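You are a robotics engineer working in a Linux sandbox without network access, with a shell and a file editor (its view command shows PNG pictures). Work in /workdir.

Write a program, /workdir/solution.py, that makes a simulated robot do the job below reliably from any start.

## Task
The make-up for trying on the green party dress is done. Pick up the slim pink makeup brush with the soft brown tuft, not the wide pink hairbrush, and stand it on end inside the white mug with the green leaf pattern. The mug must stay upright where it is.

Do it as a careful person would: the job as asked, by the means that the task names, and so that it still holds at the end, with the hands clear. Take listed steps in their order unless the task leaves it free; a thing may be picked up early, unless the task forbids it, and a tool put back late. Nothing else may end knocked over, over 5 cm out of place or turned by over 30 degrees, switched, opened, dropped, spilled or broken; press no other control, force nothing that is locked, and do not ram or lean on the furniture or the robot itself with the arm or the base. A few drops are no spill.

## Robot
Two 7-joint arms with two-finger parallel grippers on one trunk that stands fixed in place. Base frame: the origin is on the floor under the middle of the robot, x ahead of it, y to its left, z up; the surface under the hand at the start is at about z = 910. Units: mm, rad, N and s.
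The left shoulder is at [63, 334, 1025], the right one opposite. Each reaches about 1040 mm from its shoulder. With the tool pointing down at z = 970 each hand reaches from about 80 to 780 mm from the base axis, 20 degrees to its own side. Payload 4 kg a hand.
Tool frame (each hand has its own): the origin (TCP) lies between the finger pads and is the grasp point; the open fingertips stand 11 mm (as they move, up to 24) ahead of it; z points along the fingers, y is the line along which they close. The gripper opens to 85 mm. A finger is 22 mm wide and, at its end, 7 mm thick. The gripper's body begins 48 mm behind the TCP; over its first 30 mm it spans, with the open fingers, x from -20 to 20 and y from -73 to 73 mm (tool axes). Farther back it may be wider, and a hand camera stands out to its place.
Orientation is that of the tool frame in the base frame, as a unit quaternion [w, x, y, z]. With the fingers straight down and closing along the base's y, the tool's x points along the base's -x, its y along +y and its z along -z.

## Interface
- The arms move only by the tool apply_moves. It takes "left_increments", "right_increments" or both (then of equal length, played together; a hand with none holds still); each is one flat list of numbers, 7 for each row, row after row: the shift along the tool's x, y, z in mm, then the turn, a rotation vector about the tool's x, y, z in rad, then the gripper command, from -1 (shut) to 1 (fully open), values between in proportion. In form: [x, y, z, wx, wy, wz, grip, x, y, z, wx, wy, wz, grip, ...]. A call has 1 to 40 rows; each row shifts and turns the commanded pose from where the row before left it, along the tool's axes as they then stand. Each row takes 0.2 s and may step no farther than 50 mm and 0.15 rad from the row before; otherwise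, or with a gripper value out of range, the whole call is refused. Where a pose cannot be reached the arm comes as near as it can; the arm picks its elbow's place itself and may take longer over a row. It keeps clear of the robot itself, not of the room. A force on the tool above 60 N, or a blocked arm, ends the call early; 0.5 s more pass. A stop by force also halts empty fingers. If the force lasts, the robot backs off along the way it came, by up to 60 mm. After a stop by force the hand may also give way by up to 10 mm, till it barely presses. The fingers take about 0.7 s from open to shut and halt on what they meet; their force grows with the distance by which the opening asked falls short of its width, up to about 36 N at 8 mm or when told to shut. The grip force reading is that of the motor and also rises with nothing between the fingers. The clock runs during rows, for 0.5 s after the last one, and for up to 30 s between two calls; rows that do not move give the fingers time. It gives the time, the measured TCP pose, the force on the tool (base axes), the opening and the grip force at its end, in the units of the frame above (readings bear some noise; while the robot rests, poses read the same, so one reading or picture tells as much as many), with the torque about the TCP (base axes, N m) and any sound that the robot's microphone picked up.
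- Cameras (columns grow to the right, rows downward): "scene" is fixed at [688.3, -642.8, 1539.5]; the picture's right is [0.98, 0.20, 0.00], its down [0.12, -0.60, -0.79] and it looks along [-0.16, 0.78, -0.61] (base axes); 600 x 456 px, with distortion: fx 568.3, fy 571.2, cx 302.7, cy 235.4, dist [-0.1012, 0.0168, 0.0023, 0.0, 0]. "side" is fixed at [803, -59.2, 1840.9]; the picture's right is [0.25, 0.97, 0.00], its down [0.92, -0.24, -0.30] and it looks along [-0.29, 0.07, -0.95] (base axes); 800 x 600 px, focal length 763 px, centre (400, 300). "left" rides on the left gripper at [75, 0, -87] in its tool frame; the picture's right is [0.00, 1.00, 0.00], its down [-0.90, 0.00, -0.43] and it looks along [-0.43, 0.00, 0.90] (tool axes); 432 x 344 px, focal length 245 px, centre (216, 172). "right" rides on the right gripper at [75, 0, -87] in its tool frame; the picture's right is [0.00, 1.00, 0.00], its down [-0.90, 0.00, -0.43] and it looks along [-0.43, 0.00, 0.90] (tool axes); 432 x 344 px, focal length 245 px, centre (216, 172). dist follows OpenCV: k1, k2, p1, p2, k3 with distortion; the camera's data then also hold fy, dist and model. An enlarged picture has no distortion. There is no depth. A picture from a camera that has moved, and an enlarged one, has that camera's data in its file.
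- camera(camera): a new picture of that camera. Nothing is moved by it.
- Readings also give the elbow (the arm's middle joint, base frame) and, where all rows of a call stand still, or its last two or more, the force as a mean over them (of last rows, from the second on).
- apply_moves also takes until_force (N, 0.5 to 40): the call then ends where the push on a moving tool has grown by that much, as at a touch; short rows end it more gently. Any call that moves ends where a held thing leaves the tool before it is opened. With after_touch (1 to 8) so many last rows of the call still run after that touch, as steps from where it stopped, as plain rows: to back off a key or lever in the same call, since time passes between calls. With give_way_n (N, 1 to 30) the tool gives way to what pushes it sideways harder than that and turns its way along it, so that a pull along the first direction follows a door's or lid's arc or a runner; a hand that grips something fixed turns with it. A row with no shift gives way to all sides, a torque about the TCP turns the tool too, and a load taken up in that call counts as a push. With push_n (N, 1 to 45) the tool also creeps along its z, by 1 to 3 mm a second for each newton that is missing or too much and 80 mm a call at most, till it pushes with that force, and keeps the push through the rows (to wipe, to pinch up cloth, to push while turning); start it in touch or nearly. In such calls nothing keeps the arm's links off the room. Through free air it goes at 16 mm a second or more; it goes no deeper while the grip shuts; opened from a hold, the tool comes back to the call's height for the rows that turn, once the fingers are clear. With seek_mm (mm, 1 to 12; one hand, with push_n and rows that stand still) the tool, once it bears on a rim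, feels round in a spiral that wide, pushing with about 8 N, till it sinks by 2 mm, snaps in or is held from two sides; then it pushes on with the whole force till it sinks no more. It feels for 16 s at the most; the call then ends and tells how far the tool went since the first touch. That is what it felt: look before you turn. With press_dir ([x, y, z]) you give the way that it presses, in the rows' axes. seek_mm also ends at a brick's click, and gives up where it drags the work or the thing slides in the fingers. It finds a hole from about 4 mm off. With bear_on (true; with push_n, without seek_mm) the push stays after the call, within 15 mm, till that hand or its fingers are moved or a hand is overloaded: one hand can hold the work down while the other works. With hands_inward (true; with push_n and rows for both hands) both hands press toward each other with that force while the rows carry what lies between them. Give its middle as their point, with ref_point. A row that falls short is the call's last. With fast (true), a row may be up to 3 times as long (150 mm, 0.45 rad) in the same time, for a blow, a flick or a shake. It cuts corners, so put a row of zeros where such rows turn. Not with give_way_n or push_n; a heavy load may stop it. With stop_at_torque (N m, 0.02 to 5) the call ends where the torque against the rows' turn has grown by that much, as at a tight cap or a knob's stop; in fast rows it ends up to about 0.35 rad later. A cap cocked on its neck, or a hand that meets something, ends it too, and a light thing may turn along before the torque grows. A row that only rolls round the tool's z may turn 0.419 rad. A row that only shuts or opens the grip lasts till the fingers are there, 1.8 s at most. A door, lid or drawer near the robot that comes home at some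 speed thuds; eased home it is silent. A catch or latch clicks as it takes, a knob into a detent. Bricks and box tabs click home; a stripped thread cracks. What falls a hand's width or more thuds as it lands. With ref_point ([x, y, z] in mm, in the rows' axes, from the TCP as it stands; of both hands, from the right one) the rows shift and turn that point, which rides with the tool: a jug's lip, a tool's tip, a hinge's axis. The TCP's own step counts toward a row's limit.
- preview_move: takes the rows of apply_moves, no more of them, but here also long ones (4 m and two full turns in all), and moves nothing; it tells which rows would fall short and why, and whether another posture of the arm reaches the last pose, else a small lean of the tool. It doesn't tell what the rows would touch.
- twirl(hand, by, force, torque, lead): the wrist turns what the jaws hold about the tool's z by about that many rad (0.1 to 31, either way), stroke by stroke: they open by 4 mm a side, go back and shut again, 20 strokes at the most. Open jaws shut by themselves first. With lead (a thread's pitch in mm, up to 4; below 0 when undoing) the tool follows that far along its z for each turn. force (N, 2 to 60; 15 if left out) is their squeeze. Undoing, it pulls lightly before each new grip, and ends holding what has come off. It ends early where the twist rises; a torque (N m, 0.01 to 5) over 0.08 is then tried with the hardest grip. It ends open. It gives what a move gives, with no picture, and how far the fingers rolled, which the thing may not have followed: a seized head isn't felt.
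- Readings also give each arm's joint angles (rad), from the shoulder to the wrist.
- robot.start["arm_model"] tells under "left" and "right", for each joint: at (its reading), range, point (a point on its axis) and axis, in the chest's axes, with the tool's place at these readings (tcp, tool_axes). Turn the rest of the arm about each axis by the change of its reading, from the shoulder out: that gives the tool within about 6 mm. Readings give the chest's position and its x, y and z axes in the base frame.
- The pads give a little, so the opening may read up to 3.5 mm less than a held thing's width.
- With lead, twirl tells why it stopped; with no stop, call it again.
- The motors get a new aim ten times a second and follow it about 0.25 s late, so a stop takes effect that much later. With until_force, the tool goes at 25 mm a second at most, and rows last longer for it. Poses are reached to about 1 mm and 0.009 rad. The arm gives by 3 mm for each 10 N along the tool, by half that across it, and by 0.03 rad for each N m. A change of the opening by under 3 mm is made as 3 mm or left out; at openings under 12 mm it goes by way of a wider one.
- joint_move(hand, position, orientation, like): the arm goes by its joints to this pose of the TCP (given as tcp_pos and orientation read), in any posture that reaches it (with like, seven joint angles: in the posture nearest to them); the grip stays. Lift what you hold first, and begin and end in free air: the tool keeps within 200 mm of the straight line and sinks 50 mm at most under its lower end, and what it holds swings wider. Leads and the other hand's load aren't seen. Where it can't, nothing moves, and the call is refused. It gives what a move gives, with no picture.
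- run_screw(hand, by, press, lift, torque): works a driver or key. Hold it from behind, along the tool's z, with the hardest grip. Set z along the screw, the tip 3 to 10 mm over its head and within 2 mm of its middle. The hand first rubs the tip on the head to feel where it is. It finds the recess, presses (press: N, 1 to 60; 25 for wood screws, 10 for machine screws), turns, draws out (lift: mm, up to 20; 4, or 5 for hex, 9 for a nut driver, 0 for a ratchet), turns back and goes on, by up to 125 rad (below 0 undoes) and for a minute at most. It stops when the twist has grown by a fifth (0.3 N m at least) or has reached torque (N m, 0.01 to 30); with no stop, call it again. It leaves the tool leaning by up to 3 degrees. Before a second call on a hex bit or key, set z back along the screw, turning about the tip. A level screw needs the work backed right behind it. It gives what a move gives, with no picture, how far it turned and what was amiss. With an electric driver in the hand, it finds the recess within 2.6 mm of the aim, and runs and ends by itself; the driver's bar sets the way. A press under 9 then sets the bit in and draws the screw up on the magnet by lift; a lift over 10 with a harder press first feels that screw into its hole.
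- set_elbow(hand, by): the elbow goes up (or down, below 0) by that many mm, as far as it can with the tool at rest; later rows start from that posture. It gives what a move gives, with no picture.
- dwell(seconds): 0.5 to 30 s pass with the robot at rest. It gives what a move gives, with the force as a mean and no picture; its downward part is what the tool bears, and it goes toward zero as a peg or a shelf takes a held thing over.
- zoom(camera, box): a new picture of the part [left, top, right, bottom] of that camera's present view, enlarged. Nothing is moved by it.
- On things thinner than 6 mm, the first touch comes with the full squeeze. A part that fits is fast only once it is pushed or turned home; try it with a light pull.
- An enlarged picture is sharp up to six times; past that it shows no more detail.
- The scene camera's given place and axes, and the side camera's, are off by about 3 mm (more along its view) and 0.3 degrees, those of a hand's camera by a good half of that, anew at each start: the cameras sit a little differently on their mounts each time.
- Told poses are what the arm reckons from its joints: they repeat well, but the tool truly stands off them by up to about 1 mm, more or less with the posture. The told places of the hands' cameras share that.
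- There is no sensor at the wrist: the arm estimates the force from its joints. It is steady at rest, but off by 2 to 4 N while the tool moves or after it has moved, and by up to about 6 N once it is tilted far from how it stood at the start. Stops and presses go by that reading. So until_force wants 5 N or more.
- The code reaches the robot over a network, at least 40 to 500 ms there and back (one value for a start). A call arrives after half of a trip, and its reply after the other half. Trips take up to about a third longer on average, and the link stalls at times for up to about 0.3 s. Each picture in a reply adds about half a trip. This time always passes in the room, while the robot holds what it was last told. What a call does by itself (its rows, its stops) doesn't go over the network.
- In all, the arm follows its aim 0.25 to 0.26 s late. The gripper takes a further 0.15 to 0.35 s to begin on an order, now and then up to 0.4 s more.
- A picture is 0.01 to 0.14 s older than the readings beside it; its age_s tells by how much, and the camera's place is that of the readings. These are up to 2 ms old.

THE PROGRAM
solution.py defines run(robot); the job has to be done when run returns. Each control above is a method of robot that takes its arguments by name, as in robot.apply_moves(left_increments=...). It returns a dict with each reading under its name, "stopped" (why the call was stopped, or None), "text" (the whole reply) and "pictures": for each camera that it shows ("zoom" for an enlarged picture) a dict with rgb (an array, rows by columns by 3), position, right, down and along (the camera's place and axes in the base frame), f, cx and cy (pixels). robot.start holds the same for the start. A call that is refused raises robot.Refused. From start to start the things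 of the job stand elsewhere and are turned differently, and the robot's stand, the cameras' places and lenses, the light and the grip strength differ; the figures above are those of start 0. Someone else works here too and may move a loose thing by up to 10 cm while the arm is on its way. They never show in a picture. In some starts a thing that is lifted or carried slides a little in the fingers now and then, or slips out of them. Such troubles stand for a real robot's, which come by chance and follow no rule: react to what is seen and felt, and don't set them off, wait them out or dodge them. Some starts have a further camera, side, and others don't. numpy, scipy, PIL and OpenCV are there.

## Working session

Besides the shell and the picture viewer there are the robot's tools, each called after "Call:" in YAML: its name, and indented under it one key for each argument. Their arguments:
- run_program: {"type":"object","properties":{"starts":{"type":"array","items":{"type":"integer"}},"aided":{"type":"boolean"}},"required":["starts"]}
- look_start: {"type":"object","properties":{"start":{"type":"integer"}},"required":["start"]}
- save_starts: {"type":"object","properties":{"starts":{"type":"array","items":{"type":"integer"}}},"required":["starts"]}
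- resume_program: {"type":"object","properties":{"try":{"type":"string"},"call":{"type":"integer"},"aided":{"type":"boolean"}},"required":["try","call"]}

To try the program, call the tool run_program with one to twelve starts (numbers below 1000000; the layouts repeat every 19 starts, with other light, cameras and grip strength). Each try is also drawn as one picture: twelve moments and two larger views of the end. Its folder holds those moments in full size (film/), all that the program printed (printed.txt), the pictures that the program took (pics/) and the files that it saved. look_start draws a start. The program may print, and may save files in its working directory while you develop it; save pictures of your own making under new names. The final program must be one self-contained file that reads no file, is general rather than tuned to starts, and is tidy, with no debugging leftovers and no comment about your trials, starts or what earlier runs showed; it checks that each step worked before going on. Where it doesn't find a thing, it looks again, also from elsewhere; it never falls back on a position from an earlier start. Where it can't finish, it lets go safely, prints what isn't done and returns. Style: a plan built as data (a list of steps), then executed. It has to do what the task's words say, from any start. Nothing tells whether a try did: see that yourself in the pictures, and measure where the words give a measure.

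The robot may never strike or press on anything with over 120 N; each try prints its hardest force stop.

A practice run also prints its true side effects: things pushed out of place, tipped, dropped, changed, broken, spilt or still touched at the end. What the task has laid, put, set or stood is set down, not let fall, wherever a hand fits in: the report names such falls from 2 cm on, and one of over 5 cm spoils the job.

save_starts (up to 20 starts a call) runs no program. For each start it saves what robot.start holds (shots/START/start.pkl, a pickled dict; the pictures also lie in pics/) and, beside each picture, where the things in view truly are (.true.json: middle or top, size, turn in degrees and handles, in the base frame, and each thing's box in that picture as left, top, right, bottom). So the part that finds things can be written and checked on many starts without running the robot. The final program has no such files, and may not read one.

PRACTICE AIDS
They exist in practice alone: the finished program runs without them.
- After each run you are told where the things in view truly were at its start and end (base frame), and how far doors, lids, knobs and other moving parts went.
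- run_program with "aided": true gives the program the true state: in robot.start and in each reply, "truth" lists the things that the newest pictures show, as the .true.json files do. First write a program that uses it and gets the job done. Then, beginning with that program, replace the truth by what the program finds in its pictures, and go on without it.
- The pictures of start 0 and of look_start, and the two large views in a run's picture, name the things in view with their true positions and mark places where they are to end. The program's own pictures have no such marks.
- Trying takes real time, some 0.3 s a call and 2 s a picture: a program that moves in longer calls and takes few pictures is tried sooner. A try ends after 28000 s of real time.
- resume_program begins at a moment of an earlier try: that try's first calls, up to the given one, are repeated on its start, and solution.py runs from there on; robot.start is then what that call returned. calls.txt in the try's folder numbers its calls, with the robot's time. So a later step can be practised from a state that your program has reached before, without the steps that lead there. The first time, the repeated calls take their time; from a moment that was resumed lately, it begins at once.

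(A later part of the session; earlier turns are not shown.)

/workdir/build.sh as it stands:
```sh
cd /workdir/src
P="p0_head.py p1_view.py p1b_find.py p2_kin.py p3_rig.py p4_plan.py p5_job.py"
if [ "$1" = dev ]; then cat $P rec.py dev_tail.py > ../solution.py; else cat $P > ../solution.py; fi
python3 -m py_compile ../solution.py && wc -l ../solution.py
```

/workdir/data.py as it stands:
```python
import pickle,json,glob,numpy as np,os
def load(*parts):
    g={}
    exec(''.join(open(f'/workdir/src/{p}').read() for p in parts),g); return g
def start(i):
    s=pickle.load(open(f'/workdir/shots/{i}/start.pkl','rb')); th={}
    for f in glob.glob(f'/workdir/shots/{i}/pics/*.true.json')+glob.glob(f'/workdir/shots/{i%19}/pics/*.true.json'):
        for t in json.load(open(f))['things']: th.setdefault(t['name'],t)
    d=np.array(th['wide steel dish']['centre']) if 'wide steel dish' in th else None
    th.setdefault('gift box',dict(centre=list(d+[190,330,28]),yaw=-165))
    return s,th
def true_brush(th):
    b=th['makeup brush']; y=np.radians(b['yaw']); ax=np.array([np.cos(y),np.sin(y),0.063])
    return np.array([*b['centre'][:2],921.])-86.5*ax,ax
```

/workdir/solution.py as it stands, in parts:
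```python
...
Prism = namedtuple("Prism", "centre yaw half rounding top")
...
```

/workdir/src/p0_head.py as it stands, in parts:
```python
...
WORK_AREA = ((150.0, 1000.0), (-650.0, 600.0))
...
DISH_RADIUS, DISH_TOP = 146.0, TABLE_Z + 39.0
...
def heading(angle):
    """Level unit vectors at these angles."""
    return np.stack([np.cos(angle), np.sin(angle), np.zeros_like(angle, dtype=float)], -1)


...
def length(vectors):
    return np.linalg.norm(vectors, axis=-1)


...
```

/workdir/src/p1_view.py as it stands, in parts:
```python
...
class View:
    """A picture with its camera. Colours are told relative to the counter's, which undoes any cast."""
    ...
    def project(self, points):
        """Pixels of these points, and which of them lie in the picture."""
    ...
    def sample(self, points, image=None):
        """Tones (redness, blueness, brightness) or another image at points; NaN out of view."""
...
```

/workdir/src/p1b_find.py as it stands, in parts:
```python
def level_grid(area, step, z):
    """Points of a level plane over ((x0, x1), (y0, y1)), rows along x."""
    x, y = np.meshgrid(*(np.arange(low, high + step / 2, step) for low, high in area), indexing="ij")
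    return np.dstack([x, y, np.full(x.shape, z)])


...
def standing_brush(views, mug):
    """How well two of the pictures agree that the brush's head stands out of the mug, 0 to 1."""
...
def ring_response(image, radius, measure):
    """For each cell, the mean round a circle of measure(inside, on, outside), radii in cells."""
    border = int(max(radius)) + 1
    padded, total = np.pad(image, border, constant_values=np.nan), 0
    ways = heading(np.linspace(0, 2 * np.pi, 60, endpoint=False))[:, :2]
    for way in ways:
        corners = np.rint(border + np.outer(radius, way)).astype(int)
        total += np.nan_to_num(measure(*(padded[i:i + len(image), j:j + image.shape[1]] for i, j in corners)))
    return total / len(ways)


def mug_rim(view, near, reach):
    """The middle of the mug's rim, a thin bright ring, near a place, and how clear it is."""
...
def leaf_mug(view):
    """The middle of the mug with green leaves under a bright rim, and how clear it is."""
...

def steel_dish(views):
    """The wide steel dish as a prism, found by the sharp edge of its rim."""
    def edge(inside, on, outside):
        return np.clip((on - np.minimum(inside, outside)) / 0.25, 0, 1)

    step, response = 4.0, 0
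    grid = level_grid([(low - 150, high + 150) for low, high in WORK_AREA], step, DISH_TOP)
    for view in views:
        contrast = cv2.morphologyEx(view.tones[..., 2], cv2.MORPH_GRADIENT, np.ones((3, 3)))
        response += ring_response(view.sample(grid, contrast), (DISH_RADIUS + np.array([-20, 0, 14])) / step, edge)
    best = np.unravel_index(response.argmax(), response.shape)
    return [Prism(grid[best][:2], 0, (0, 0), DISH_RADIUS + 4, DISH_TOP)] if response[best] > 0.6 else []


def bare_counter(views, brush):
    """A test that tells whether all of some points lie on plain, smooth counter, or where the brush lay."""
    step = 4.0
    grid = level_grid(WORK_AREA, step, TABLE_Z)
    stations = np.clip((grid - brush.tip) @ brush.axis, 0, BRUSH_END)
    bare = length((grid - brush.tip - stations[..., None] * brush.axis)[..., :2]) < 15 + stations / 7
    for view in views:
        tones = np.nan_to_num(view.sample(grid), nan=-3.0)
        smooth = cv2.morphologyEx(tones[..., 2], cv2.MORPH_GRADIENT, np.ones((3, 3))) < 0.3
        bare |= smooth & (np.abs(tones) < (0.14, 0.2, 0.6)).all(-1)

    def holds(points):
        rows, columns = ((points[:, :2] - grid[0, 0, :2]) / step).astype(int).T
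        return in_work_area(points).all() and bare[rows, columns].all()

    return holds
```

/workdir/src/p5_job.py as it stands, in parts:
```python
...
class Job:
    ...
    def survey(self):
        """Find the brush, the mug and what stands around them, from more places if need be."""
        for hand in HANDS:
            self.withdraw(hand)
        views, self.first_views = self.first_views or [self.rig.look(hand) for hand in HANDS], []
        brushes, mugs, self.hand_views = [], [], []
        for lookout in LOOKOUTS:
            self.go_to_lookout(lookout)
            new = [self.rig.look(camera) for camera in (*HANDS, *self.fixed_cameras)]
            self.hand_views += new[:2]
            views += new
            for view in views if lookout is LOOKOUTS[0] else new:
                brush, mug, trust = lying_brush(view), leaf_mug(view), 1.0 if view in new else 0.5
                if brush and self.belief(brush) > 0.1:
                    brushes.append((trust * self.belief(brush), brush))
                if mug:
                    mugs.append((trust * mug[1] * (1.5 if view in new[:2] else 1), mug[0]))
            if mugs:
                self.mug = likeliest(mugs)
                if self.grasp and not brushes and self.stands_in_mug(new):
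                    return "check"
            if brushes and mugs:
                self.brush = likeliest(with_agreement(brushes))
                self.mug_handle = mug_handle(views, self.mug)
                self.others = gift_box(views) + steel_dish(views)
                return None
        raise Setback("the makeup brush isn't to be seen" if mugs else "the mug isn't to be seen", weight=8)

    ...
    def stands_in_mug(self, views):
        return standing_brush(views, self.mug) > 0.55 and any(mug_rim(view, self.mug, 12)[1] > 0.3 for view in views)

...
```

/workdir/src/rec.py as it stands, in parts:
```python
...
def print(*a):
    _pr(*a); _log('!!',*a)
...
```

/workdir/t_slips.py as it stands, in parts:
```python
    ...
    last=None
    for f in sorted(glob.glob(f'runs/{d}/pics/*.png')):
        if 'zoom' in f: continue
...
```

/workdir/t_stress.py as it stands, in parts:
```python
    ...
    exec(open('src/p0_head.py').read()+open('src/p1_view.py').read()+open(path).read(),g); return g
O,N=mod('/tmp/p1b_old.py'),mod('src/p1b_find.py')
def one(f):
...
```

View /workdir/v.png

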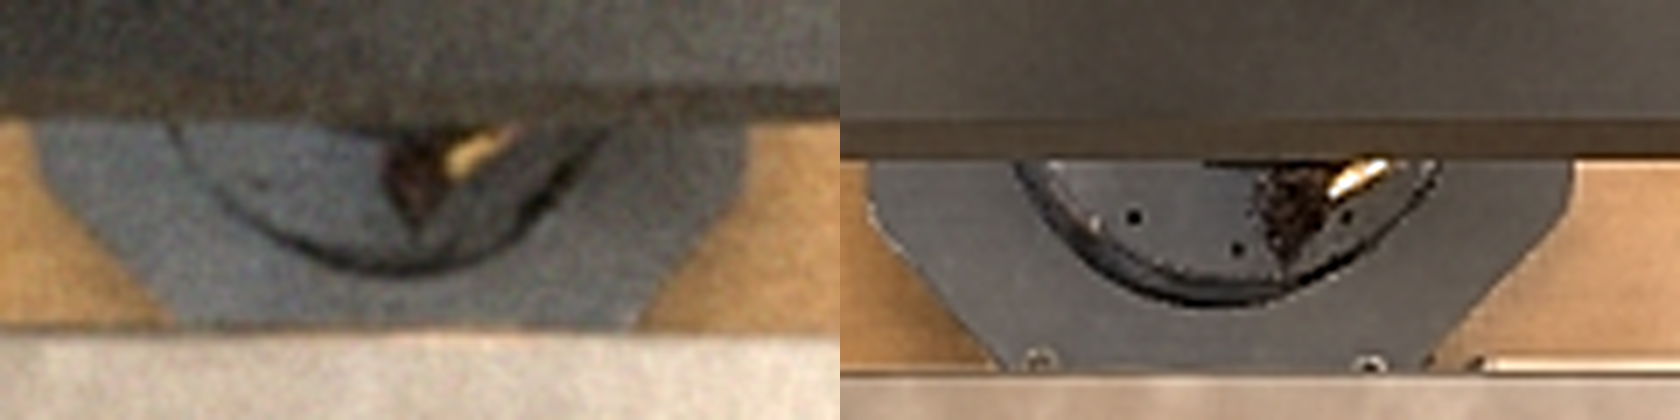

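```bash
cd /workdir && for s in 215 212 222; do echo "--- $s"; cut -c1-250 runs/017_start$s/dev.txt | grep -v '^   #' | head -22; done
```

```text
--- 215
== survey
   -> cpu 0.7 ferrule [567.4 103.1 922.9] yaw 158.4 mug [387.3 -11.1] handle 245 others [([794.0, 10.0], 15, 3.0), ([794.0, 10.0], 0, 48.0), ([648.0, 212.0], 0, 150.0)]
== choose
   -> cpu 0.5
!! choose: no way to take the brush was found
== survey
   -> cpu 0.6 ferrule [567.4 103.1 922.9] yaw 158.4 mug [387.2 -11.9] handle 245 others [([794.0, 10.0], 12, 3.0), ([794.0, 10.0], 0, 48.0), ([608.0, -316.0], 0, 150.0)]
== choose
   -> cpu 3.0 Grasp(hand='left', station=118.0, side=1, slant=0.5) shift=False costs 0.97 2.57 lift 1010 stage [ 3.86280e+02 -5.42000e+00  1.17895e+03  8.00000e+00 -8.90000e-01]
== approach
   -> cpu 0.1 ferrule [565.3 108.6 922.9] yaw 158.9
== take
   -> cpu 0.1 ferrule [565.1 108.1 922.9] yaw 159.1 held [100.5  -0.   81.1] -57.6 tip [673.3  66.5 916.1]
== lift
   -> cpu 0.0
== carry
   -> cpu 0.1
== aim
   -> cpu 0.2 mug [385.1 -10.9] held [101.2   0.   78. ] -57.6 tip [ 385.8   -4.9 1033.1]
== lower
   -> cpu 0.1 held [101.2   0.   78. ] -57.6 tip [383.8  -6.1 919.1]
== release
--- 212
== survey
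   -> cpu 0.7 ferrule [359.2 -88.6 922.9] yaw -111.9 mug [535.   -6.8] handle 65 others [([694.0, 14.0], 15, 3.0), ([694.0, 14.0], 0, 48.0), ([508.0, -316.0], 0, 150.0)]
== choose
   -> cpu 3.6 Grasp(hand='right', station=118.0, side=1, slant=0.33) shift=False costs 0.54 1.91 lift 1010 stage [ 5.28050e+02 -5.33000e+00  1.17564e+03 -3.35000e+00 -1.06000e+00]
== approach
   -> cpu 0.1 ferrule [359.2 -92.7 922.9] yaw -111.3
== take
   -> cpu 0.0 ferrule [359.2 -92.7 922.9] yaw -111.3
!! take: the brush doesn't show under the hand
== survey
   -> cpu 0.5 ferrule [ 303.7 -163.8  922.9] yaw -113.8 mug [538.5  -2.9] handle 70 others [([698.0, 14.0], 15, 3.0), ([698.0, 14.0], 0, 48.0), ([508.0, -316.0], 0, 150.0)]
== choose
   -> cpu 3.4 Grasp(hand='right', station=118.0, side=1, slant=0.0) shift=False costs 0.34 2.11 lift 1010 stage [ 532.9    -1.46 1169.76   -3.38   -1.39]
== approach
   -> cpu 0.0 ferrule [ 303.7 -166.4  922.9] yaw -113.8
== take
   -> cpu 0.1 ferrule [ 303.6 -166.3  922.9] yaw -114.0 held [117.5  -0.   22. ] -86.1 tip [351.  -60.6 915.4]
== lift
   -> cpu 0.0
== carry
   -> cpu 0.1
== aim
--- 222
== survey
   -> cpu 0.6 ferrule [495.1  59.9 922.9] yaw 124.6 mug [ 339.6 -247.2] handle 125 others [([798.0, 14.0], 15, 3.0), ([798.0, 14.0], 0, 48.0), ([612.0, -320.0], 0, 150.0)]
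== choose
   -> cpu 3.5 Grasp(hand='left', station=118.0, side=1, slant=0.5) shift=False costs 0.78 2.41 lift 1010 stage [ 3.35870e+02 -2.41790e+02  1.17895e+03  2.18000e+00 -8.90000e-01]
== approach
   -> cpu 0.1 ferrule [487.6  57.8 922.9] yaw 124.8
== take
   -> cpu 0.0 ferrule [487.6  57.8 922.9] yaw 124.8
!! take: the brush doesn't show under the hand
== survey
   -> cpu 0.5 ferrule [501.2  -6.3 922.9] yaw 127.0 mug [ 339.6 -247.2] handle 120 others [([794.0, 10.0], 15, 3.0), ([794.0, 10.0], 0, 48.0), ([612.0, -320.0], 0, 150.0)]
== choose
   -> cpu 3.2 Grasp(hand='left', station=118.0, side=1, slant=0.5) shift=False costs 0.89 2.91 lift 1010 stage [ 3.35650e+02 -2.41950e+02  1.17895e+03  2.22000e+00 -8.90000e-01]
== approach
   -> cpu 0.0 ferrule [501.9  -3.6 922.9] yaw 126.8
== take
   -> cpu 0.1 ferrule [501.6  -3.8 922.9] yaw 126.9 held [100.9   0.   81.8] -57.5 tip [571.  -96.6 915.2]
== lift
   -> cpu 0.0
== carry
   -> cpu 0.1
== aim
```

```bash
cd /workdir && cat > t_stand.py <<'E'
from t_stress import *
def ld(f):
    r=pickle.load(open(f,'rb')); (c,p),=r['pictures'].items(); return r,c,p
def groups(d):
    """(label, mug, views): survey groups before the brush is in the mug, and the end views."""
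    import re
    txt=open(d+'/dev.txt').read(); mugs=re.findall(r'mug \[ *(\S+) +(\S+?) *\]',txt)
    if not mugs or 'elsewhere now' in txt and 0: return []
    mug=np.array(mugs[-1],float); out=[]; fs=sorted(glob.glob(d+'/*_camera.pkl')+glob.glob(d+'/*_zoom.pkl'))
    rel=[int(m) for m in re.findall(r'== release\n   #(\d+)',txt)]; rel=rel[0] if rel else 1e9
    R=[(int(os.path.basename(f)[:3]),*ld(f)) for f in fs]
    for k in range(len(R)-2):
        if [x[2] for x in R[k:k+3]]==['left','right','scene'] and R[k+2][0]-R[k][0]==2 and R[k][0]<rel:
            g=R[k:k+4] if k+3<len(R) and R[k+3][2]=='side' else R[k:k+3]
            V=[N['View'](x[3]) for x in g]; out.append((0,d,R[k][0],N['standing_brush'](V,mug),N['standing_brush'](V[:3],mug),0))
    V=[];last=None
    for n,r,c,p in R:
        if n>rel:
            if c=='zoom': V[-1]=N['View'](p,V[-1].counter)
            else: V.append(N['View'](p))
    if len(V)>=3 and 'Done' in txt:
        out.append((1,d,rel,N['standing_brush'](V,mug),N['standing_brush'](V[:3],mug),[round(N['standing_brush']([v,v],mug),2) for v in V]))
    return out
if __name__=='__main__':
    with Pool(8) as P: o=sum(P.map(groups,sorted(os.path.dirname(f) for f in glob.glob('runs/*/dev.txt'))),[])
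    a=np.array([x[3] for x in o if not x[0]]); print('neg',len(a),np.percentile(a,[50,90,99,100]).round(2))
    for x in o:
        if x[0] or x[3]>.35: print(x[:3],round(x[3],2),round(x[4],2),x[5])
E
python3 t_stand.py
```

```text
neg 146 [0.   0.   0.38 1.  ]
(0, 'runs/010_start14', 3) 0.37 0.0 0
(0, 'runs/011_start33', 45) 1.0 0.0 0
(1, 'runs/017_start212', 62) 1.0 1.0 [1.0, 1.0, 0.11, 1.0]
(1, 'runs/017_start213', 36) 1.0 1.0 [1.0, 1.0, 1.0, 0.63]
(1, 'runs/017_start214', 37) 1.0 1.0 [1.0, 1.0, 0.07, 1.0]
(1, 'runs/017_start215', 47) 1.0 1.0 [1.0, 1.0, 0.82, 0.55]
(1, 'runs/017_start217', 41) 1.0 1.0 [0.96, 1.0, 1.0, 0.76]
(1, 'runs/017_start218', 37) 1.0 0.96 [0.96, 1.0, 0.77, 1.0]
(1, 'runs/017_start219', 41) 0.91 0.91 [0.91, 1.0, 0.92, 0.52]
(0, 'runs/017_start220', 3) 0.39 0.0 0
(1, 'runs/017_start220', 37) 1.0 1.0 [1.0, 1.0, 0.62, 0.82]
(1, 'runs/017_start221', 40) 1.0 1.0 [1.0, 1.0, 1.0, 0.89]
(1, 'runs/017_start222', 61) 1.0 1.0 [1.0, 1.0, 1.0, 0.41]
(1, 'runs/017_start223', 41) 1.0 1.0 [1.0, 1.0, 1.0, 0.91]
```

```bash
cd /workdir && grep -v '^   #' runs/011_start33/dev.txt | cut -c1-160 | sed -n 8,30p; cat > t_dish.py <<'E'
from t_stress import *
globals().update({k:v for k,v in N.items() if not k.startswith('__')})
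def edge(inside, on, outside):
    return np.clip((on - np.minimum(inside, outside)) / 0.25, 0, 1)
d='runs/017_start215'
P=list(pickle.load(open(d+'/000_start.pkl','rb'))['pictures'].values())
for f in sorted(glob.glob(d+'/*_camera.pkl'))[:len(P)]: P+=list(pickle.load(open(f,'rb'))['pictures'].values())
step=4.;grid = level_grid([(low - 150, high + 150) for low, high in WORK_AREA], step, DISH_TOP)
ims=[];rs=[]
for p in P:
    view=View(p); contrast = cv2.morphologyEx(view.tones[..., 2], cv2.MORPH_GRADIENT, np.ones((3, 3)))
    r=ring_response(view.sample(grid, contrast), (DISH_RADIUS + np.array([-20, 0, 14])) / step, edge); rs.append(r)
    at=lambda x,y:r[int((x-grid[0,0,0])/step),int((y-grid[0,0,1])/step)]
    print(round(at(648,212),2),round(at(608,-316),2),round(r.max(),2),grid[np.unravel_index(r.argmax(),r.shape)])
    im=p['rgb'][...,::-1].copy()
    for c,col in(((648,212),(0,0,255)),((608,-316),(0,255,0))):
        px,ok=view.project(np.array([*c,DISH_TOP])+146*heading(np.arange(0,6.28,.1)))
        for q in px[ok]: cv2.circle(im,tuple(q.astype(int)),2,col,-1)
    ims.append(cv2.resize(im,(480,380)))
n=len(ims)//2
cv2.imwrite('v.png',np.vstack([np.hstack(ims[:n]),np.hstack(ims[n:])]))
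E
python3 t_dish.py
```

```text
== take
   -> cpu 0.0 ferrule [341.4  54.7 922.9] yaw 157.7 err along 1.5 side 0.0 true yaw 158.0 held [-109.   -0.   62.] 67.3 tip [448.6  10.7 915.4]
== lift
   -> cpu 0.0
== carry
   -> cpu 0.1
== aim
   -> cpu 0.2 mug [ 284.6 -123.3] err [-2.4  0.7] held [-109.9    0.    62.4] 67.3 tip [ 285.1 -118.5 1033.8]
!! lower: the brush left the fingers
== survey
   -> cpu 0.2 ferrule [341.4  54.7 922.9] yaw 157.7 err along -191.8 side -26.1 true yaw -126.0 mug [ 278.9 -124.2] err [-8.1 -0.2] handle None others [([738.0,
== check
   -> cpu 0.1
!! Done: the makeup brush stands in the leaf mug.
0.38 0.1 0.4 [ 212. -132.  949.]
0.16 0.64 0.64 [ 608. -312.  949.]
0.42 0.15 0.47 [680. 212. 949.]
0.38 0.12 0.45 [388. 192. 949.]
0.37 0.26 0.45 [996. -76. 949.]
0.18 0.87 0.87 [ 608. -316.  949.]
0.38 0.09 0.38 [648. 212. 949.]
0.38 0.11 0.42 [392. 356. 949.]
```

View /workdir/v.png

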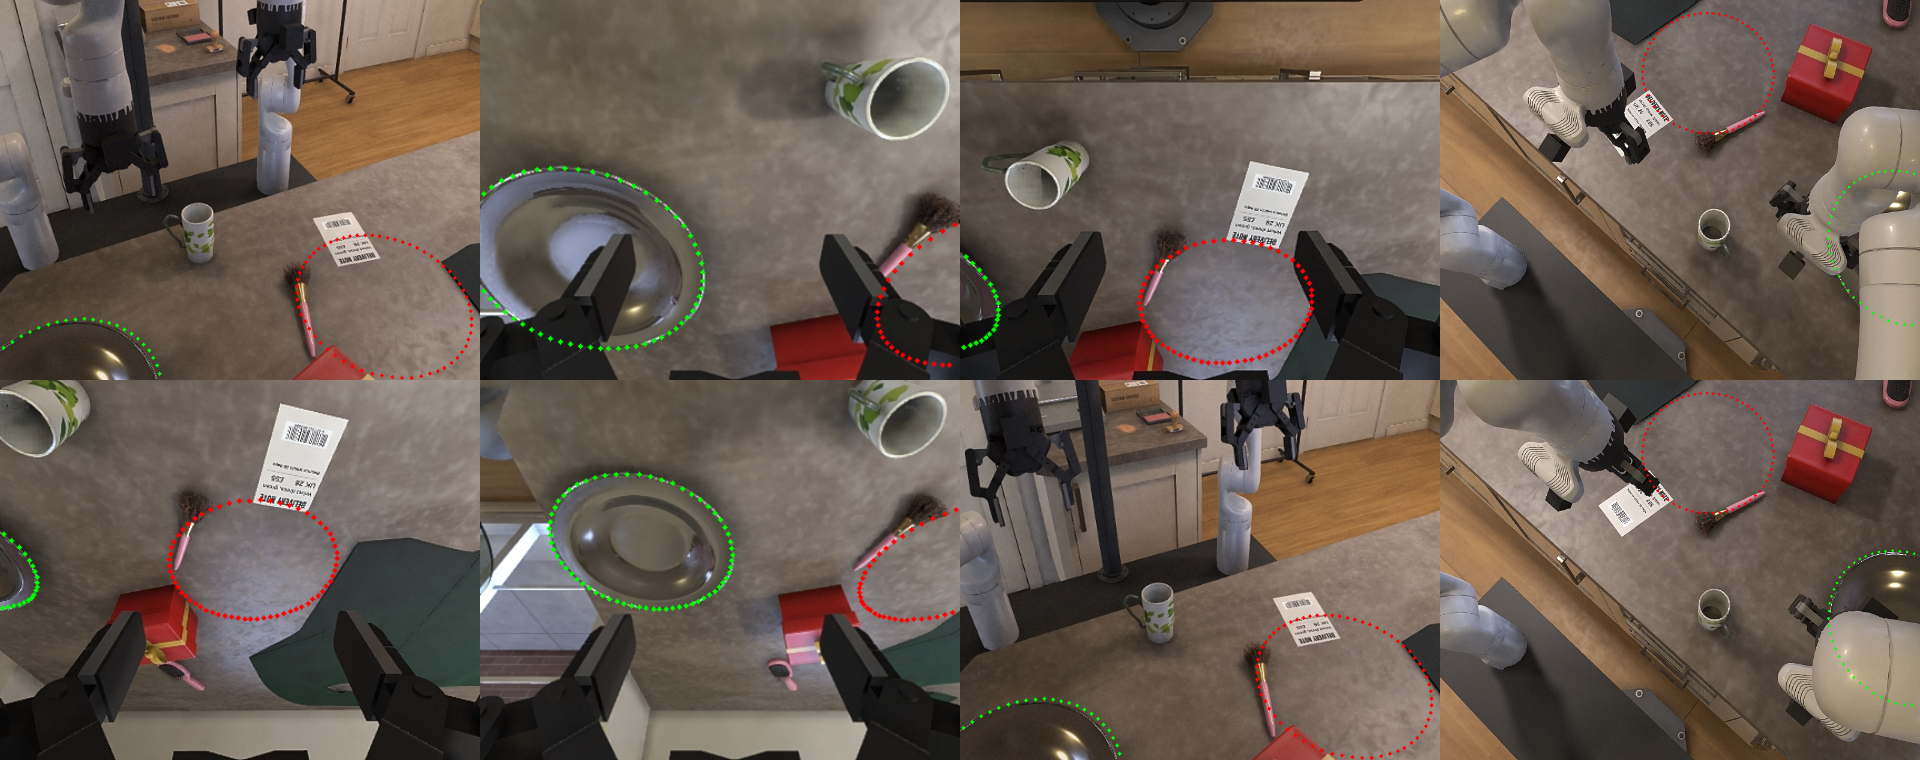

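```bash
cd /workdir && cat > t_dish2.py <<'E'
from t_stress import *
globals().update({k:v for k,v in N.items() if not k.startswith('__')})
import re
def edge(inside, on, outside):
    return np.clip((on - np.minimum(inside, outside)) / 0.25, 0, 1)
step=4.;grid = level_grid([(low - 150, high + 150) for low, high in WORK_AREA], step, DISH_TOP)
def resp(p):
    view=View(p); contrast = cv2.morphologyEx(view.tones[..., 2], cv2.MORPH_GRADIENT, np.ones((3, 3)))
    return ring_response(view.sample(grid, contrast), (DISH_RADIUS + np.array([-20, 0, 14])) / step, edge)
def one(d):
    s=int(re.search(r'start(\d+)$',d)[1]); true=np.array(start(s%19)[1]['wide steel dish']['centre'][:2])
    fs=[f for f in sorted(glob.glob(d+'/pics/*.png')) if 'zoom' not in f]
    cams=[os.path.basename(f)[4:-4] for f in fs]; n=sum(os.path.basename(f).startswith('000') for f in fs)
    if cams[n:n+3]!=['left','right','scene']: return []
    def pic(f):
        p=json.load(open(f[:-4]+'.json')); p['rgb']=cv2.imread(f)[...,::-1].copy(); return p
    R=np.array([resp(pic(f)) for f in fs[:2*n]]); out=[]
    far=length(grid[...,:2]-true)>30
    for sel in (np.arange(2*n),[k for k in range(2*n) if cams[k]!='side'],np.arange(n,2*n)):
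        for pw in (1,2,3,4):
            r=(R[sel]**pw).sum(0)**(1/pw); out.append((r[~far].max(),r[far].max(),length(grid[np.unravel_index(r.argmax(),r.shape)][:2]-true)))
    return [np.array(out).reshape(3,4,3)]
if __name__=='__main__':
    with Pool(8) as P: a=np.array(sum(P.map(one,sorted(glob.glob('runs/01*'))),[]))
    print(a.shape)
    for i in range(3):
        for j in range(4):
            x=a[:,i,j]; print(i,j+1,'true min %.2f false max %.2f least ratio %.2f wrong %d  err95 %.0f'%(x[:,0].min(),x[:,1].max(),(x[:,0]/x[:,1]).min(),(x[:,2]>30).sum(),np.percentile(x[:,2],95)))
E
time python3 t_dish2.py
```

```text
(69, 3, 4, 3)
0 1 true min 2.07 false max 2.65 least ratio 0.89 wrong 1  err95 7
0 2 true min 1.03 false max 1.08 least ratio 1.03 wrong 0  err95 7
0 3 true min 0.85 false max 0.92 least ratio 0.98 wrong 1  err95 11
0 4 true min 0.79 false max 0.86 least ratio 0.99 wrong 1  err95 13
1 1 true min 1.33 false max 2.07 least ratio 0.93 wrong 2  err95 10
1 2 true min 0.89 false max 1.08 least ratio 1.03 wrong 0  err95 8
1 3 true min 0.80 false max 0.92 least ratio 0.98 wrong 1  err95 14
1 4 true min 0.77 false max 0.86 least ratio 0.99 wrong 1  err95 14
2 1 true min 0.94 false max 1.31 least ratio 0.93 wrong 2  err95 7
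2 2 true min 0.61 false max 0.79 least ratio 1.05 wrong 0  err95 6
2 3 true min 0.55 false max 0.74 least ratio 1.07 wrong 0  err95 7
2 4 true min 0.53 false max 0.72 least ratio 1.06 wrong 0  err95 10
real	0m13.118s
user	0m24.140s
sys	0m1.528s
```

```bash
cd /workdir && python3 - <<'E'
s=open('t_dish2.py').read()
s=s.replace('''    return ring_response(view.sample(grid, contrast), (DISH_RADIUS + np.array([-20, 0, 14])) / step, edge)''','''    c=view.sample(grid, contrast); rad=(DISH_RADIUS + np.array([-20, 0, 14])) / step
    r=ring_response(c,rad,edge)
    r2=ring_response(c,rad,lambda i,o,u:np.clip((o-u)/.25,0,1))
    r3=ring_response(c,rad,lambda i,o,u:np.clip((o-u)/.25,-1,1))
    return [np.maximum(x,0) for x in (r,r-cv2.GaussianBlur(r,(0,0),6),r2,r2-cv2.GaussianBlur(r2,(0,0),6),r3)]''')
s=s.replace('''        for pw in (1,2,3,4):
            r=(R[sel]**pw)''','''        for m,pw in product(range(5),(1,2)):
            r=(R[sel,m]**pw)''').replace('reshape(3,4,3)','reshape(3,10,3)').replace('range(4):','range(10):').replace('print(i,j+1,','print(i,j//2,j%2+1,')
open('t_dish3.py','w').write(s)
E
python3 t_dish3.py
```

```text
(69, 3, 10, 3)
0 0 1 true min 2.07 false max 2.65 least ratio 0.89 wrong 1  err95 7
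0 0 2 true min 1.03 false max 1.08 least ratio 1.03 wrong 0  err95 7
0 1 1 true min 0.96 false max 1.14 least ratio 1.23 wrong 0  err95 6
0 1 2 true min 0.57 false max 0.44 least ratio 1.46 wrong 0  err95 7
0 2 1 true min 2.01 false max 1.96 least ratio 1.30 wrong 0  err95 6
0 2 2 true min 0.99 false max 0.88 least ratio 1.22 wrong 0  err95 7
0 3 1 true min 1.26 false max 0.72 least ratio 1.94 wrong 0  err95 6
0 3 2 true min 0.62 false max 0.40 least ratio 1.76 wrong 0  err95 7
0 4 1 true min 1.73 false max 1.18 least ratio 1.63 wrong 0  err95 6
0 4 2 true min 0.86 false max 0.60 least ratio 1.43 wrong 0  err95 7
1 0 1 true min 1.33 false max 2.07 least ratio 0.93 wrong 2  err95 10
1 0 2 true min 0.89 false max 1.08 least ratio 1.03 wrong 0  err95 8
1 1 1 true min 0.85 false max 0.79 least ratio 1.49 wrong 0  err95 8
1 1 2 true min 0.54 false max 0.41 least ratio 1.46 wrong 0  err95 10
1 2 1 true min 1.50 false max 1.60 least ratio 1.13 wrong 0  err95 7
1 2 2 true min 0.87 false max 0.88 least ratio 1.19 wrong 0  err95 8
1 3 1 true min 1.01 false max 0.67 least ratio 1.82 wrong 0  err95 7
1 3 2 true min 0.56 false max 0.40 least ratio 1.65 wrong 0  err95 8
1 4 1 true min 1.40 false max 1.06 least ratio 1.32 wrong 0  err95 7
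1 4 2 true min 0.83 false max 0.60 least ratio 1.38 wrong 0  err95 8
2 0 1 true min 0.94 false max 1.31 least ratio 0.93 wrong 2  err95 7
2 0 2 true min 0.61 false max 0.79 least ratio 1.05 wrong 0  err95 6
2 1 1 true min 0.51 false max 0.58 least ratio 1.44 wrong 0  err95 6
2 1 2 true min 0.36 false max 0.31 least ratio 1.66 wrong 0  err95 7
2 2 1 true min 0.92 false max 1.07 least ratio 1.12 wrong 0  err95 6
2 2 2 true min 0.59 false max 0.65 least ratio 1.25 wrong 0  err95 7
2 3 1 true min 0.58 false max 0.42 least ratio 1.87 wrong 0  err95 6
2 3 2 true min 0.38 false max 0.29 least ratio 1.83 wrong 0  err95 7
2 4 1 true min 0.88 false max 0.81 least ratio 1.74 wrong 0  err95 6
2 4 2 true min 0.56 false max 0.47 least ratio 1.61 wrong 0  err95 7
```

```bash
cd /workdir && python3 - <<'E'
def edit(p,*pairs):
    s=open(p).read()
    for a,b in pairs:
        assert s.count(a)==1,a
        s=s.replace(a,b)
    open(p,'w').write(s)
s=open('src/p1b_find.py').read()
old=s[s.index('def steel_dish'):s.index('def bare_counter')]
edit('src/p1b_find.py',(old,'''def steel_dish(views):
    """The wide steel dish as a prism, found by the sharp edge of its rim with smooth counter around it."""
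    def edge(on, outside):
        return np.clip((on - outside) / 0.25, 0, 1)

    step, response = 4.0, 0
    grid = level_grid([(low - 150, high + 150) for low, high in WORK_AREA], step, DISH_TOP)
    for view in views:
        contrast = cv2.morphologyEx(view.tones[..., 2], cv2.MORPH_GRADIENT, np.ones((3, 3)))
        rings = ring_response(view.sample(grid, contrast), (DISH_RADIUS + np.array([0, 14])) / step, edge)
        response += np.maximum(rings - cv2.GaussianBlur(rings, (0, 0), 6), 0)
    best = np.unravel_index(response.argmax(), response.shape)
    return [Prism(grid[best][:2], 0, (0, 0), DISH_RADIUS + 4, DISH_TOP)] if response[best] > 0.4 else []


'''),
('''    """For each cell, the mean round a circle of measure(inside, on, outside), radii in cells."""''',
 '''    """For each cell, the mean round it of a measure of the image's values at these radii, given in cells."""'''))
edit('src/p5_job.py',
('''self.stands_in_mug(new):
                    return "check"''','''self.stands_in_mug(self.hand_views + new[2:]):
                    return "end"'''))
E
python3 t_find.py 2>&1 | awk -F'|' '{print $NF}' | head -60 | tr -d '\n'; echo; sh build.sh; awk 'length>120' solution.py | wc -l; cat inj.py src/inject.py
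```

```text
 dish   6 0.3s dish   4  dish   6  dish   2  dish   6  dish   6  dish   2  dish   0  dish   3  dish   3  dish   4  dish   3  dish   3  dish   2  dish   2  dish   4  dish   3  dish   4  dish   4  dish   3  dish   0  dish   4  dish   2  dish   6  dish   2  dish   2  dish   4  dish   6  dish   6  dish   0  dish   3  dish   3  dish   4  dish   4  dish   2  dish   3  dish   2  dish   4  dish   3  dish   4  dish   6  dish   4  dish   4  dish   4  dish   4  dish   4  dish   3  dish   3  dish   0  dish   3  dish   3  dish   6  dish   4  dish   4  dish   3  dish   4  dish   4  dish   3  dish   4  dish   2 
1298 ../solution.py
0
import sys,subprocess
from data import *
M=[]
for a in sys.argv[1:]:
    i,m=a.split(':'); p=start(int(i))[0]['left_tcp_pos']; M.append((p[0],p[1],m))
subprocess.run(['sh','build.sh','dev'])
s=open('src/inject.py').read().split('\n',1)[1]
open('solution.py','a').write(f'\n_MODES={M!r}\n'+s); print(M)
_MODES=eval(open('/workdir/modes.txt').read()) if False else MODES_HERE
def _inject(robot):
    T={t['name']:t for t in robot.start.get('truth',[])}
    key=round(robot.start['left_tcp_pos'][0]),round(robot.start['left_tcp_pos'][1])
    mode=min(_MODES,key=lambda m:np.hypot(m[0]-key[0],m[1]-key[1]))[2]; _log('!! mode',mode)
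    state={'n':0}
    def once(name,before):
        i=[n for n,_ in PLAN].index(name); f=PLAN[i][1]; done=[]
        def g(job):
            if not done: done.append(1); before(job)
            return f(job)
        PLAN[i]=(name,g)
    if mode=='mug':
        real=Job.check_mug
        def a(job): job.mug=job.mug+[-40,70]; Job.check_mug=lambda s:0.0
        def b(job): Job.check_mug=real
        once('carry',a); once('aim',b)
    if mode=='drop':
        def d(job): job.rig.shift(job.hand,[0,70,0]); job.rig.open_to(job.hand,50); job.rig.open_to(job.hand,0); job.check_hold()
        once('aim',d)
    if mode=='dropin':
        def d(job): job.rig.open_to(job.hand,50); job.rig.robot.dwell(seconds=1); job.rig.open_to(job.hand,0); job.check_hold()
        once('lower',d)
    if mode=='park':
        global watching_poses
        watching_poses=lambda hand,mug,yaw:(mirrored(PARKING,hand),np.zeros(len(PARKING)))
    if mode=='giveup':
        def d(job): raise Setback('injected',weight=99)
        once('aim',d)
    if mode=='rim':
        def d(job): job.mug=job.mug+[0,30]
        once('lower',d)
    if mode=='regrasp':
        def d(job): raise Setback('injected','lay down')
        once('aim',d)
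    if mode=='parknoside':
        watching_poses=lambda hand,mug,yaw:(mirrored(PARKING,hand),np.zeros(len(PARKING)))
    if mode in('noside','parknoside'):
        once('survey',lambda job:'side' in job.fixed_cameras and (job.fixed_cameras.remove('side'),job.first_views.pop(list(robot.start['pictures']).index('side'))))
_run2=run
def run(robot):
    _inject(robot); _run2(robot)
```

```bash
cd /workdir && cp solution.py good_v3.py && python3 inj.py 10:parknoside 12:parknoside 25:parknoside 33:dropin
```

```text
1349 ../solution.py
[(340.7, 159.4, 'parknoside'), (445.9, 114.1, 'parknoside'), (419.4, 188.3, 'parknoside'), (363.3, 94.7, 'dropin')]
```

Call:
run_program:
  starts: [10,12,25,33]
  aided: true

```text
start 10: the program ran to its end; ended at 47 s after 52 calls; force stops 0; side effects: none; picture: runs/018_start10/film.png
truly, at the start (base frame, mm): makeup brush middle [437.0, 178.0, 926.0], turned 3.0 degrees; leaf mug top [459.0, -100.0, 916.0], turned 157.0 degrees; leaf-pattern mug middle [442.0, -93.0, 960.0], turned 157.0 degrees; delivery note middle [420.0, 270.0, 911.0], its own corners [[361.0, 329.0, 910.0], [342.0, 241.0, 910.0], [479.0, 211.0, 910.0], [498.0, 299.0, 910.0]], 100% lying open; wide steel dish middle [560.0, -320.0, 930.0], turned 180.0 degrees
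truly, at the end (base frame, mm): makeup brush middle [467.0, -100.0, 1000.0], turned 0.0 degrees; leaf mug top [459.0, -100.0, 916.0], turned 157.0 degrees; leaf-pattern mug middle [442.0, -93.0, 960.0], turned 157.0 degrees; wide steel dish middle [560.0, -320.0, 930.0], turned 180.0 degrees; gift box lid middle [750.0, 10.0, 1007.0], turned -165.0 degrees; delivery note middle [420.0, 270.0, 911.0], its own corners [[361.0, 329.0, 910.0], [342.0, 241.0, 910.0], [479.0, 211.0, 910.0], [498.0, 299.0, 910.0]], 100% lying open
Done: the makeup brush stands in the leaf mug.

start 12: the program ran to its end; ended at 498 s after 442 calls; force stops 0; side effects: none; picture: runs/018_start12/film.png
truly, at the start (base frame, mm): makeup brush middle [404.0, -9.0, 926.0], turned -36.0 degrees; leaf mug top [469.0, -160.0, 916.0], turned 42.0 degrees; delivery note middle [370.0, 220.0, 911.0], its own corners [[311.0, 278.0, 910.0], [292.0, 190.0, 910.0], [429.0, 161.0, 910.0], [448.0, 249.0, 910.0]], 100% lying open; gift box lid middle [700.0, -40.0, 1007.0], turned -165.0 degrees; leaf-pattern mug middle [482.0, -148.0, 960.0], turned 42.0 degrees; gift box middle [700.0, -40.0, 958.0], turned -165.0 degrees; cutlery chest top drawer middle [391.0, 2.0, 770.0], slid to 0.0 (shut 0.0, open 400.0); wide steel dish middle [510.0, -370.0, 930.0], turned 180.0 degrees
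truly, at the end (base frame, mm): makeup brush middle [406.0, -8.0, 926.0], turned -35.0 degrees; leaf mug top [469.0, -160.0, 916.0], turned 42.0 degrees; leaf-pattern mug middle [482.0, -148.0, 960.0], turned 42.0 degrees; cutlery chest top drawer middle [391.0, 2.0, 770.0], slid to 0.0 (shut 0.0, open 400.0); delivery note middle [370.0, 220.0, 911.0], its own corners [[311.0, 278.0, 910.0], [292.0, 190.0, 910.0], [429.0, 161.0, 910.0], [448.0, 249.0, 910.0]], 100% lying open; gift box lid middle [700.0, -40.0, 1007.0], turned -165.0 degrees; gift box middle [700.0, -40.0, 958.0], turned -165.0 degrees; wide steel dish middle [510.0, -370.0, 930.0], turned 180.0 degrees
truly, parts that move: cutlery chest top drawer slides from 0 (shut) to 400 (open) mm: 0 at the start, 0 to 0 on the way, 0 at the end
aim: the brush's tip and the mug's rim don't both show
aim: the brush's tip and the mug's rim don't both show
aim: the brush's tip and the mug's rim don't both show
aim: the brush's tip and the mug's rim don't both show
aim: the brush's tip and the mug's rim don't both show
aim: the brush's tip and the mug's rim don't both show
aim: the brush's tip and the mug's rim don't both show
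aim: the brush's tip and the mug's rim don't both show
Not done: the makeup brush doesn't stand in the leaf mug (aim: the brush's tip and the mug's rim don't both show).

start 25: the program ran to its end; ended at 73 s after 53 calls; force stops 0; side effects: none; picture: runs/018_start25/film.png
truly, at the start (base frame, mm): makeup brush middle [592.0, 97.0, 926.0], turned 159.0 degrees; leaf mug top [385.0, -14.0, 916.0], turned -113.0 degrees; leaf-pattern mug middle [378.0, -31.0, 960.0], turned -113.0 degrees; delivery note middle [470.0, 270.0, 911.0], its own corners [[411.0, 329.0, 910.0], [392.0, 241.0, 910.0], [529.0, 211.0, 910.0], [548.0, 299.0, 910.0]], 100% lying open; wide steel dish middle [610.0, -320.0, 930.0], turned 180.0 degrees; cutlery chest top drawer middle [491.0, 53.0, 770.0], slid to 0.0 (shut 0.0, open 400.0); gift box lid middle [800.0, 10.0, 1007.0], turned -165.0 degrees; gift box middle [800.0, 10.0, 958.0], turned -165.0 degrees
truly, at the end (base frame, mm): makeup brush middle [380.0, -8.0, 999.0], turned 120.0 degrees; leaf mug top [385.0, -14.0, 916.0], turned -113.0 degrees; leaf-pattern mug middle [378.0, -31.0, 960.0], turned -113.0 degrees; wide steel dish middle [610.0, -320.0, 930.0], turned 180.0 degrees; delivery note middle [470.0, 270.0, 911.0], its own corners [[411.0, 329.0, 910.0], [392.0, 241.0, 910.0], [529.0, 211.0, 910.0], [548.0, 299.0, 910.0]], 100% lying open; gift box lid middle [800.0, 10.0, 1007.0], turned -165.0 degrees; cutlery chest top drawer middle [491.0, 53.0, 770.0], slid to 0.0 (shut 0.0, open 400.0); gift box middle [800.0, 10.0, 958.0], turned -165.0 degrees
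truly, parts that move: cutlery chest top drawer slides from 0 (shut) to 400 (open) mm: 0 at the start, 0 to 0 on the way, 0 at the end
Done: the makeup brush stands in the leaf mug.

start 33: the program ran to its end; ended at 194 s after 152 calls; force stops 0; side effects: none; picture: runs/018_start33/film.png
truly, at the start (base frame, mm): makeup brush middle [370.0, 43.0, 926.0], turned 158.0 degrees; leaf mug top [287.0, -124.0, 916.0], turned 104.0 degrees; leaf-pattern mug middle [283.0, -107.0, 960.0], turned 104.0 degrees; wide steel dish middle [560.0, -270.0, 930.0], turned 180.0 degrees; delivery note middle [420.0, 320.0, 911.0], its own corners [[361.0, 378.0, 910.0], [342.0, 290.0, 910.0], [479.0, 261.0, 910.0], [498.0, 349.0, 910.0]], 100% lying open; cutlery chest top drawer middle [441.0, 102.0, 770.0], slid to 0.0 (shut 0.0, open 400.0); gift box lid middle [750.0, 60.0, 1007.0], turned -165.0 degrees
truly, at the end (base frame, mm): makeup brush middle [303.0, -119.0, 997.0], turned -23.0 degrees; leaf mug top [287.0, -124.0, 916.0], turned 104.0 degrees; wide steel dish middle [560.0, -270.0, 930.0], turned 180.0 degrees; leaf-pattern mug middle [283.0, -107.0, 960.0], turned 104.0 degrees; delivery note middle [420.0, 320.0, 911.0], its own corners [[361.0, 378.0, 910.0], [342.0, 290.0, 910.0], [479.0, 261.0, 910.0], [498.0, 349.0, 910.0]], 100% lying open; gift box lid middle [750.0, 60.0, 1007.0], turned -165.0 degrees; gift box middle [750.0, 60.0, 958.0], turned -165.0 degrees; cutlery chest top drawer middle [441.0, 102.0, 770.0], slid to 0.0 (shut 0.0, open 400.0)
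truly, parts that move: cutlery chest top drawer slides from 0 (shut) to 400 (open) mm: 0 at the start, 0 to 0 on the way, 0 at the end; cutlery chest middle drawer slides from 0 (shut) to 400 (open) mm: 0 at the start, 0 to 0 on the way, 0 at the end
approach: the hand didn't get over the brush
lower: the brush left the fingers
survey: the makeup brush isn't to be seen
survey: the makeup brush isn't to be seen
survey: the makeup brush isn't to be seen
Not done: the makeup brush doesn't stand in the leaf mug (survey: the makeup brush isn't to be seen).
```

```bash
cd /workdir && cut -c1-400 runs/018_start33/dev.txt | sed -n 1,60p | grep -E -B3 '^!!|survey' | head -50; cat > t_33.py <<'E'
from t_stress import *
globals().update({k:v for k,v in N.items() if not k.startswith('__')})
ims=[];mug=np.array([287.,-124.])
fs=sorted(glob.glob('runs/018_start33/*_camera.pkl'))
for f in fs[-14:-2]:
    r=pickle.load(open(f,'rb')); (c,p),=r['pictures'].items(); v=View(p)
    px=v.project(np.array([[*mug,1040.]]))[0][0]
    im=np.pad(p['rgb'],((100,100),(100,100),(0,0))); x,y=np.clip(px,0,v.size).astype(int)+100
    ims.append(cv2.resize(im[y-90:y+90,x-90:x+90,::-1],(300,300))); m=leaf_mug(v)
    print(f[-14:],c,round(standing_brush([v,v],mug),2),round(mug_rim(v,mug,12)[1],2),m and (m[0].round(),round(m[1],2)),[t for t in r['truth'] if t['name']=='makeup brush'][:1] if c=='side' else '')
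cv2.imwrite('v.png',np.vstack([np.hstack(ims[k:k+4]) for k in (0,4,8)]))
E
python3 t_33.py
```

```text
!! mode dropin
== survey
--
   #11 t=17.2 left n=3 [400.2, 190.0, 1229.6] w=44.6 F=[0.5, -0.6, 0.7] q=[0.65, -0.08, 0.1, 1.4, 0.19, 1.52, 2.62] stop=None [] [([370.0, 43.0, 926.0], 158.0, 0, [910.0, 941.0])]
   #12 t=21.2 left n=29 [399.8, 189.4, 1229.1] w=44.6 F=[0.6, -0.3, 1.6] q=[2.58, -0.92, 0.69, 1.33, 0.89, 2.05, 3.06] stop=None ['left hand out of reach, approached as far as the arm can: row 12 (row 12: joint 6, 7 at its end (1 is at the shoulder); short by 1.0 mm and 0.122 rad)'] [([370.0, 43.0, 926.0], 158.0, 0, [910.0, 941.0])]
   -> cpu 0.0 ferrule [337.3  55.  922.9] yaw 158.3 err along 5.4 side 0.9 true yaw 158.0
!! approach: the hand didn't get over the brush
== survey
--
   -> cpu 0.1 mug [ 284.1 -123.3] err [-2.9  0.7] held [106.6   0.   60.9] -67.2 tip [ 285.  -118.2 1032.8]
   #50 t=74.4 left n=3 [285.6, -116.8, 1155.9] w=49.7 F=[0.8, 0.1, 4.0] q=[0.64, 0.13, 0.08, 1.89, -1.22, 1.09, -1.3] stop=None ['heard: thud'] [([303.0, -119.0, 997.0], -23.0, 96, [909.0, 1085.0])]
   #52 t=78.4 left n=3 [285.6, -116.8, 1155.9] w=0.0 F=[1.0, 0.1, 4.2] q=[0.64, 0.13, 0.08, 1.89, -1.22, 1.09, -1.3] stop=None [] [([303.0, -119.0, 997.0], -23.0, 96, [909.0, 1085.0])]
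!! lower: the brush left the fingers
== survey
--
   #80 t=121.2 joint right [499.9, -160.1, 1149.7] q=[0.2, 0.41, -0.29, 1.03, 0.11, 1.72, 2.69] stop=None
   #81 t=123.6 joint left [500.1, 159.5, 1149.8] q=[0.2, 0.41, -0.3, 1.02, 0.12, 1.72, 2.68] stop=None
   -> cpu 0.6 ferrule [345.2  54.8 922.9] yaw 157.4 err along 0.4 side 176.6 true yaw -23.0 mug [ 279.4 -124.5] err [-7.6 -0.5] handle 90 others [([738.0, 54.0], 12, 3.0), ([738.0, 54.0], 0, 48.0), ([552.0, -268.0], 0, 150.0)]
!! survey: the makeup brush isn't to be seen
== survey
133_camera.pkl scene 0.93 0.24 None 
134_camera.pkl side 0.82 0.75 None [{'name': 'makeup brush', 'centre': [303.0, -119.0, 997.0], 'size': [173.0, 31.0, 31.0], 'yaw': -23.0, 'tilt': 96, 'foot_top_z': [909.0, 1085.0]}]
137_camera.pkl left 0.0 0.0 None 
138_camera.pkl right 0.0 0.0 None 
139_camera.pkl scene 0.0 0.07 None 
140_camera.pkl side 1.0 0.9 None [{'name': 'makeup brush', 'centre': [303.0, -119.0, 997.0], 'size': [173.0, 31.0, 31.0], 'yaw': -23.0, 'tilt': 96, 'foot_top_z': [909.0, 1085.0]}]
143_camera.pkl left 0.0 0.0 None 
144_camera.pkl right 0.0 0.0 None 
145_camera.pkl scene 0.93 0.27 (array([ 281., -123.]), 0.27) 
146_camera.pkl side 1.0 0.89 None [{'name': 'makeup brush', 'centre': [303.0, -119.0, 997.0], 'size': [173.0, 31.0, 31.0], 'yaw': -23.0, 'tilt': 96, 'foot_top_z': [909.0, 1085.0]}]
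149_camera.pkl left 0.0 0.0 None 
150_camera.pkl right 0.0 0.0 None 
```

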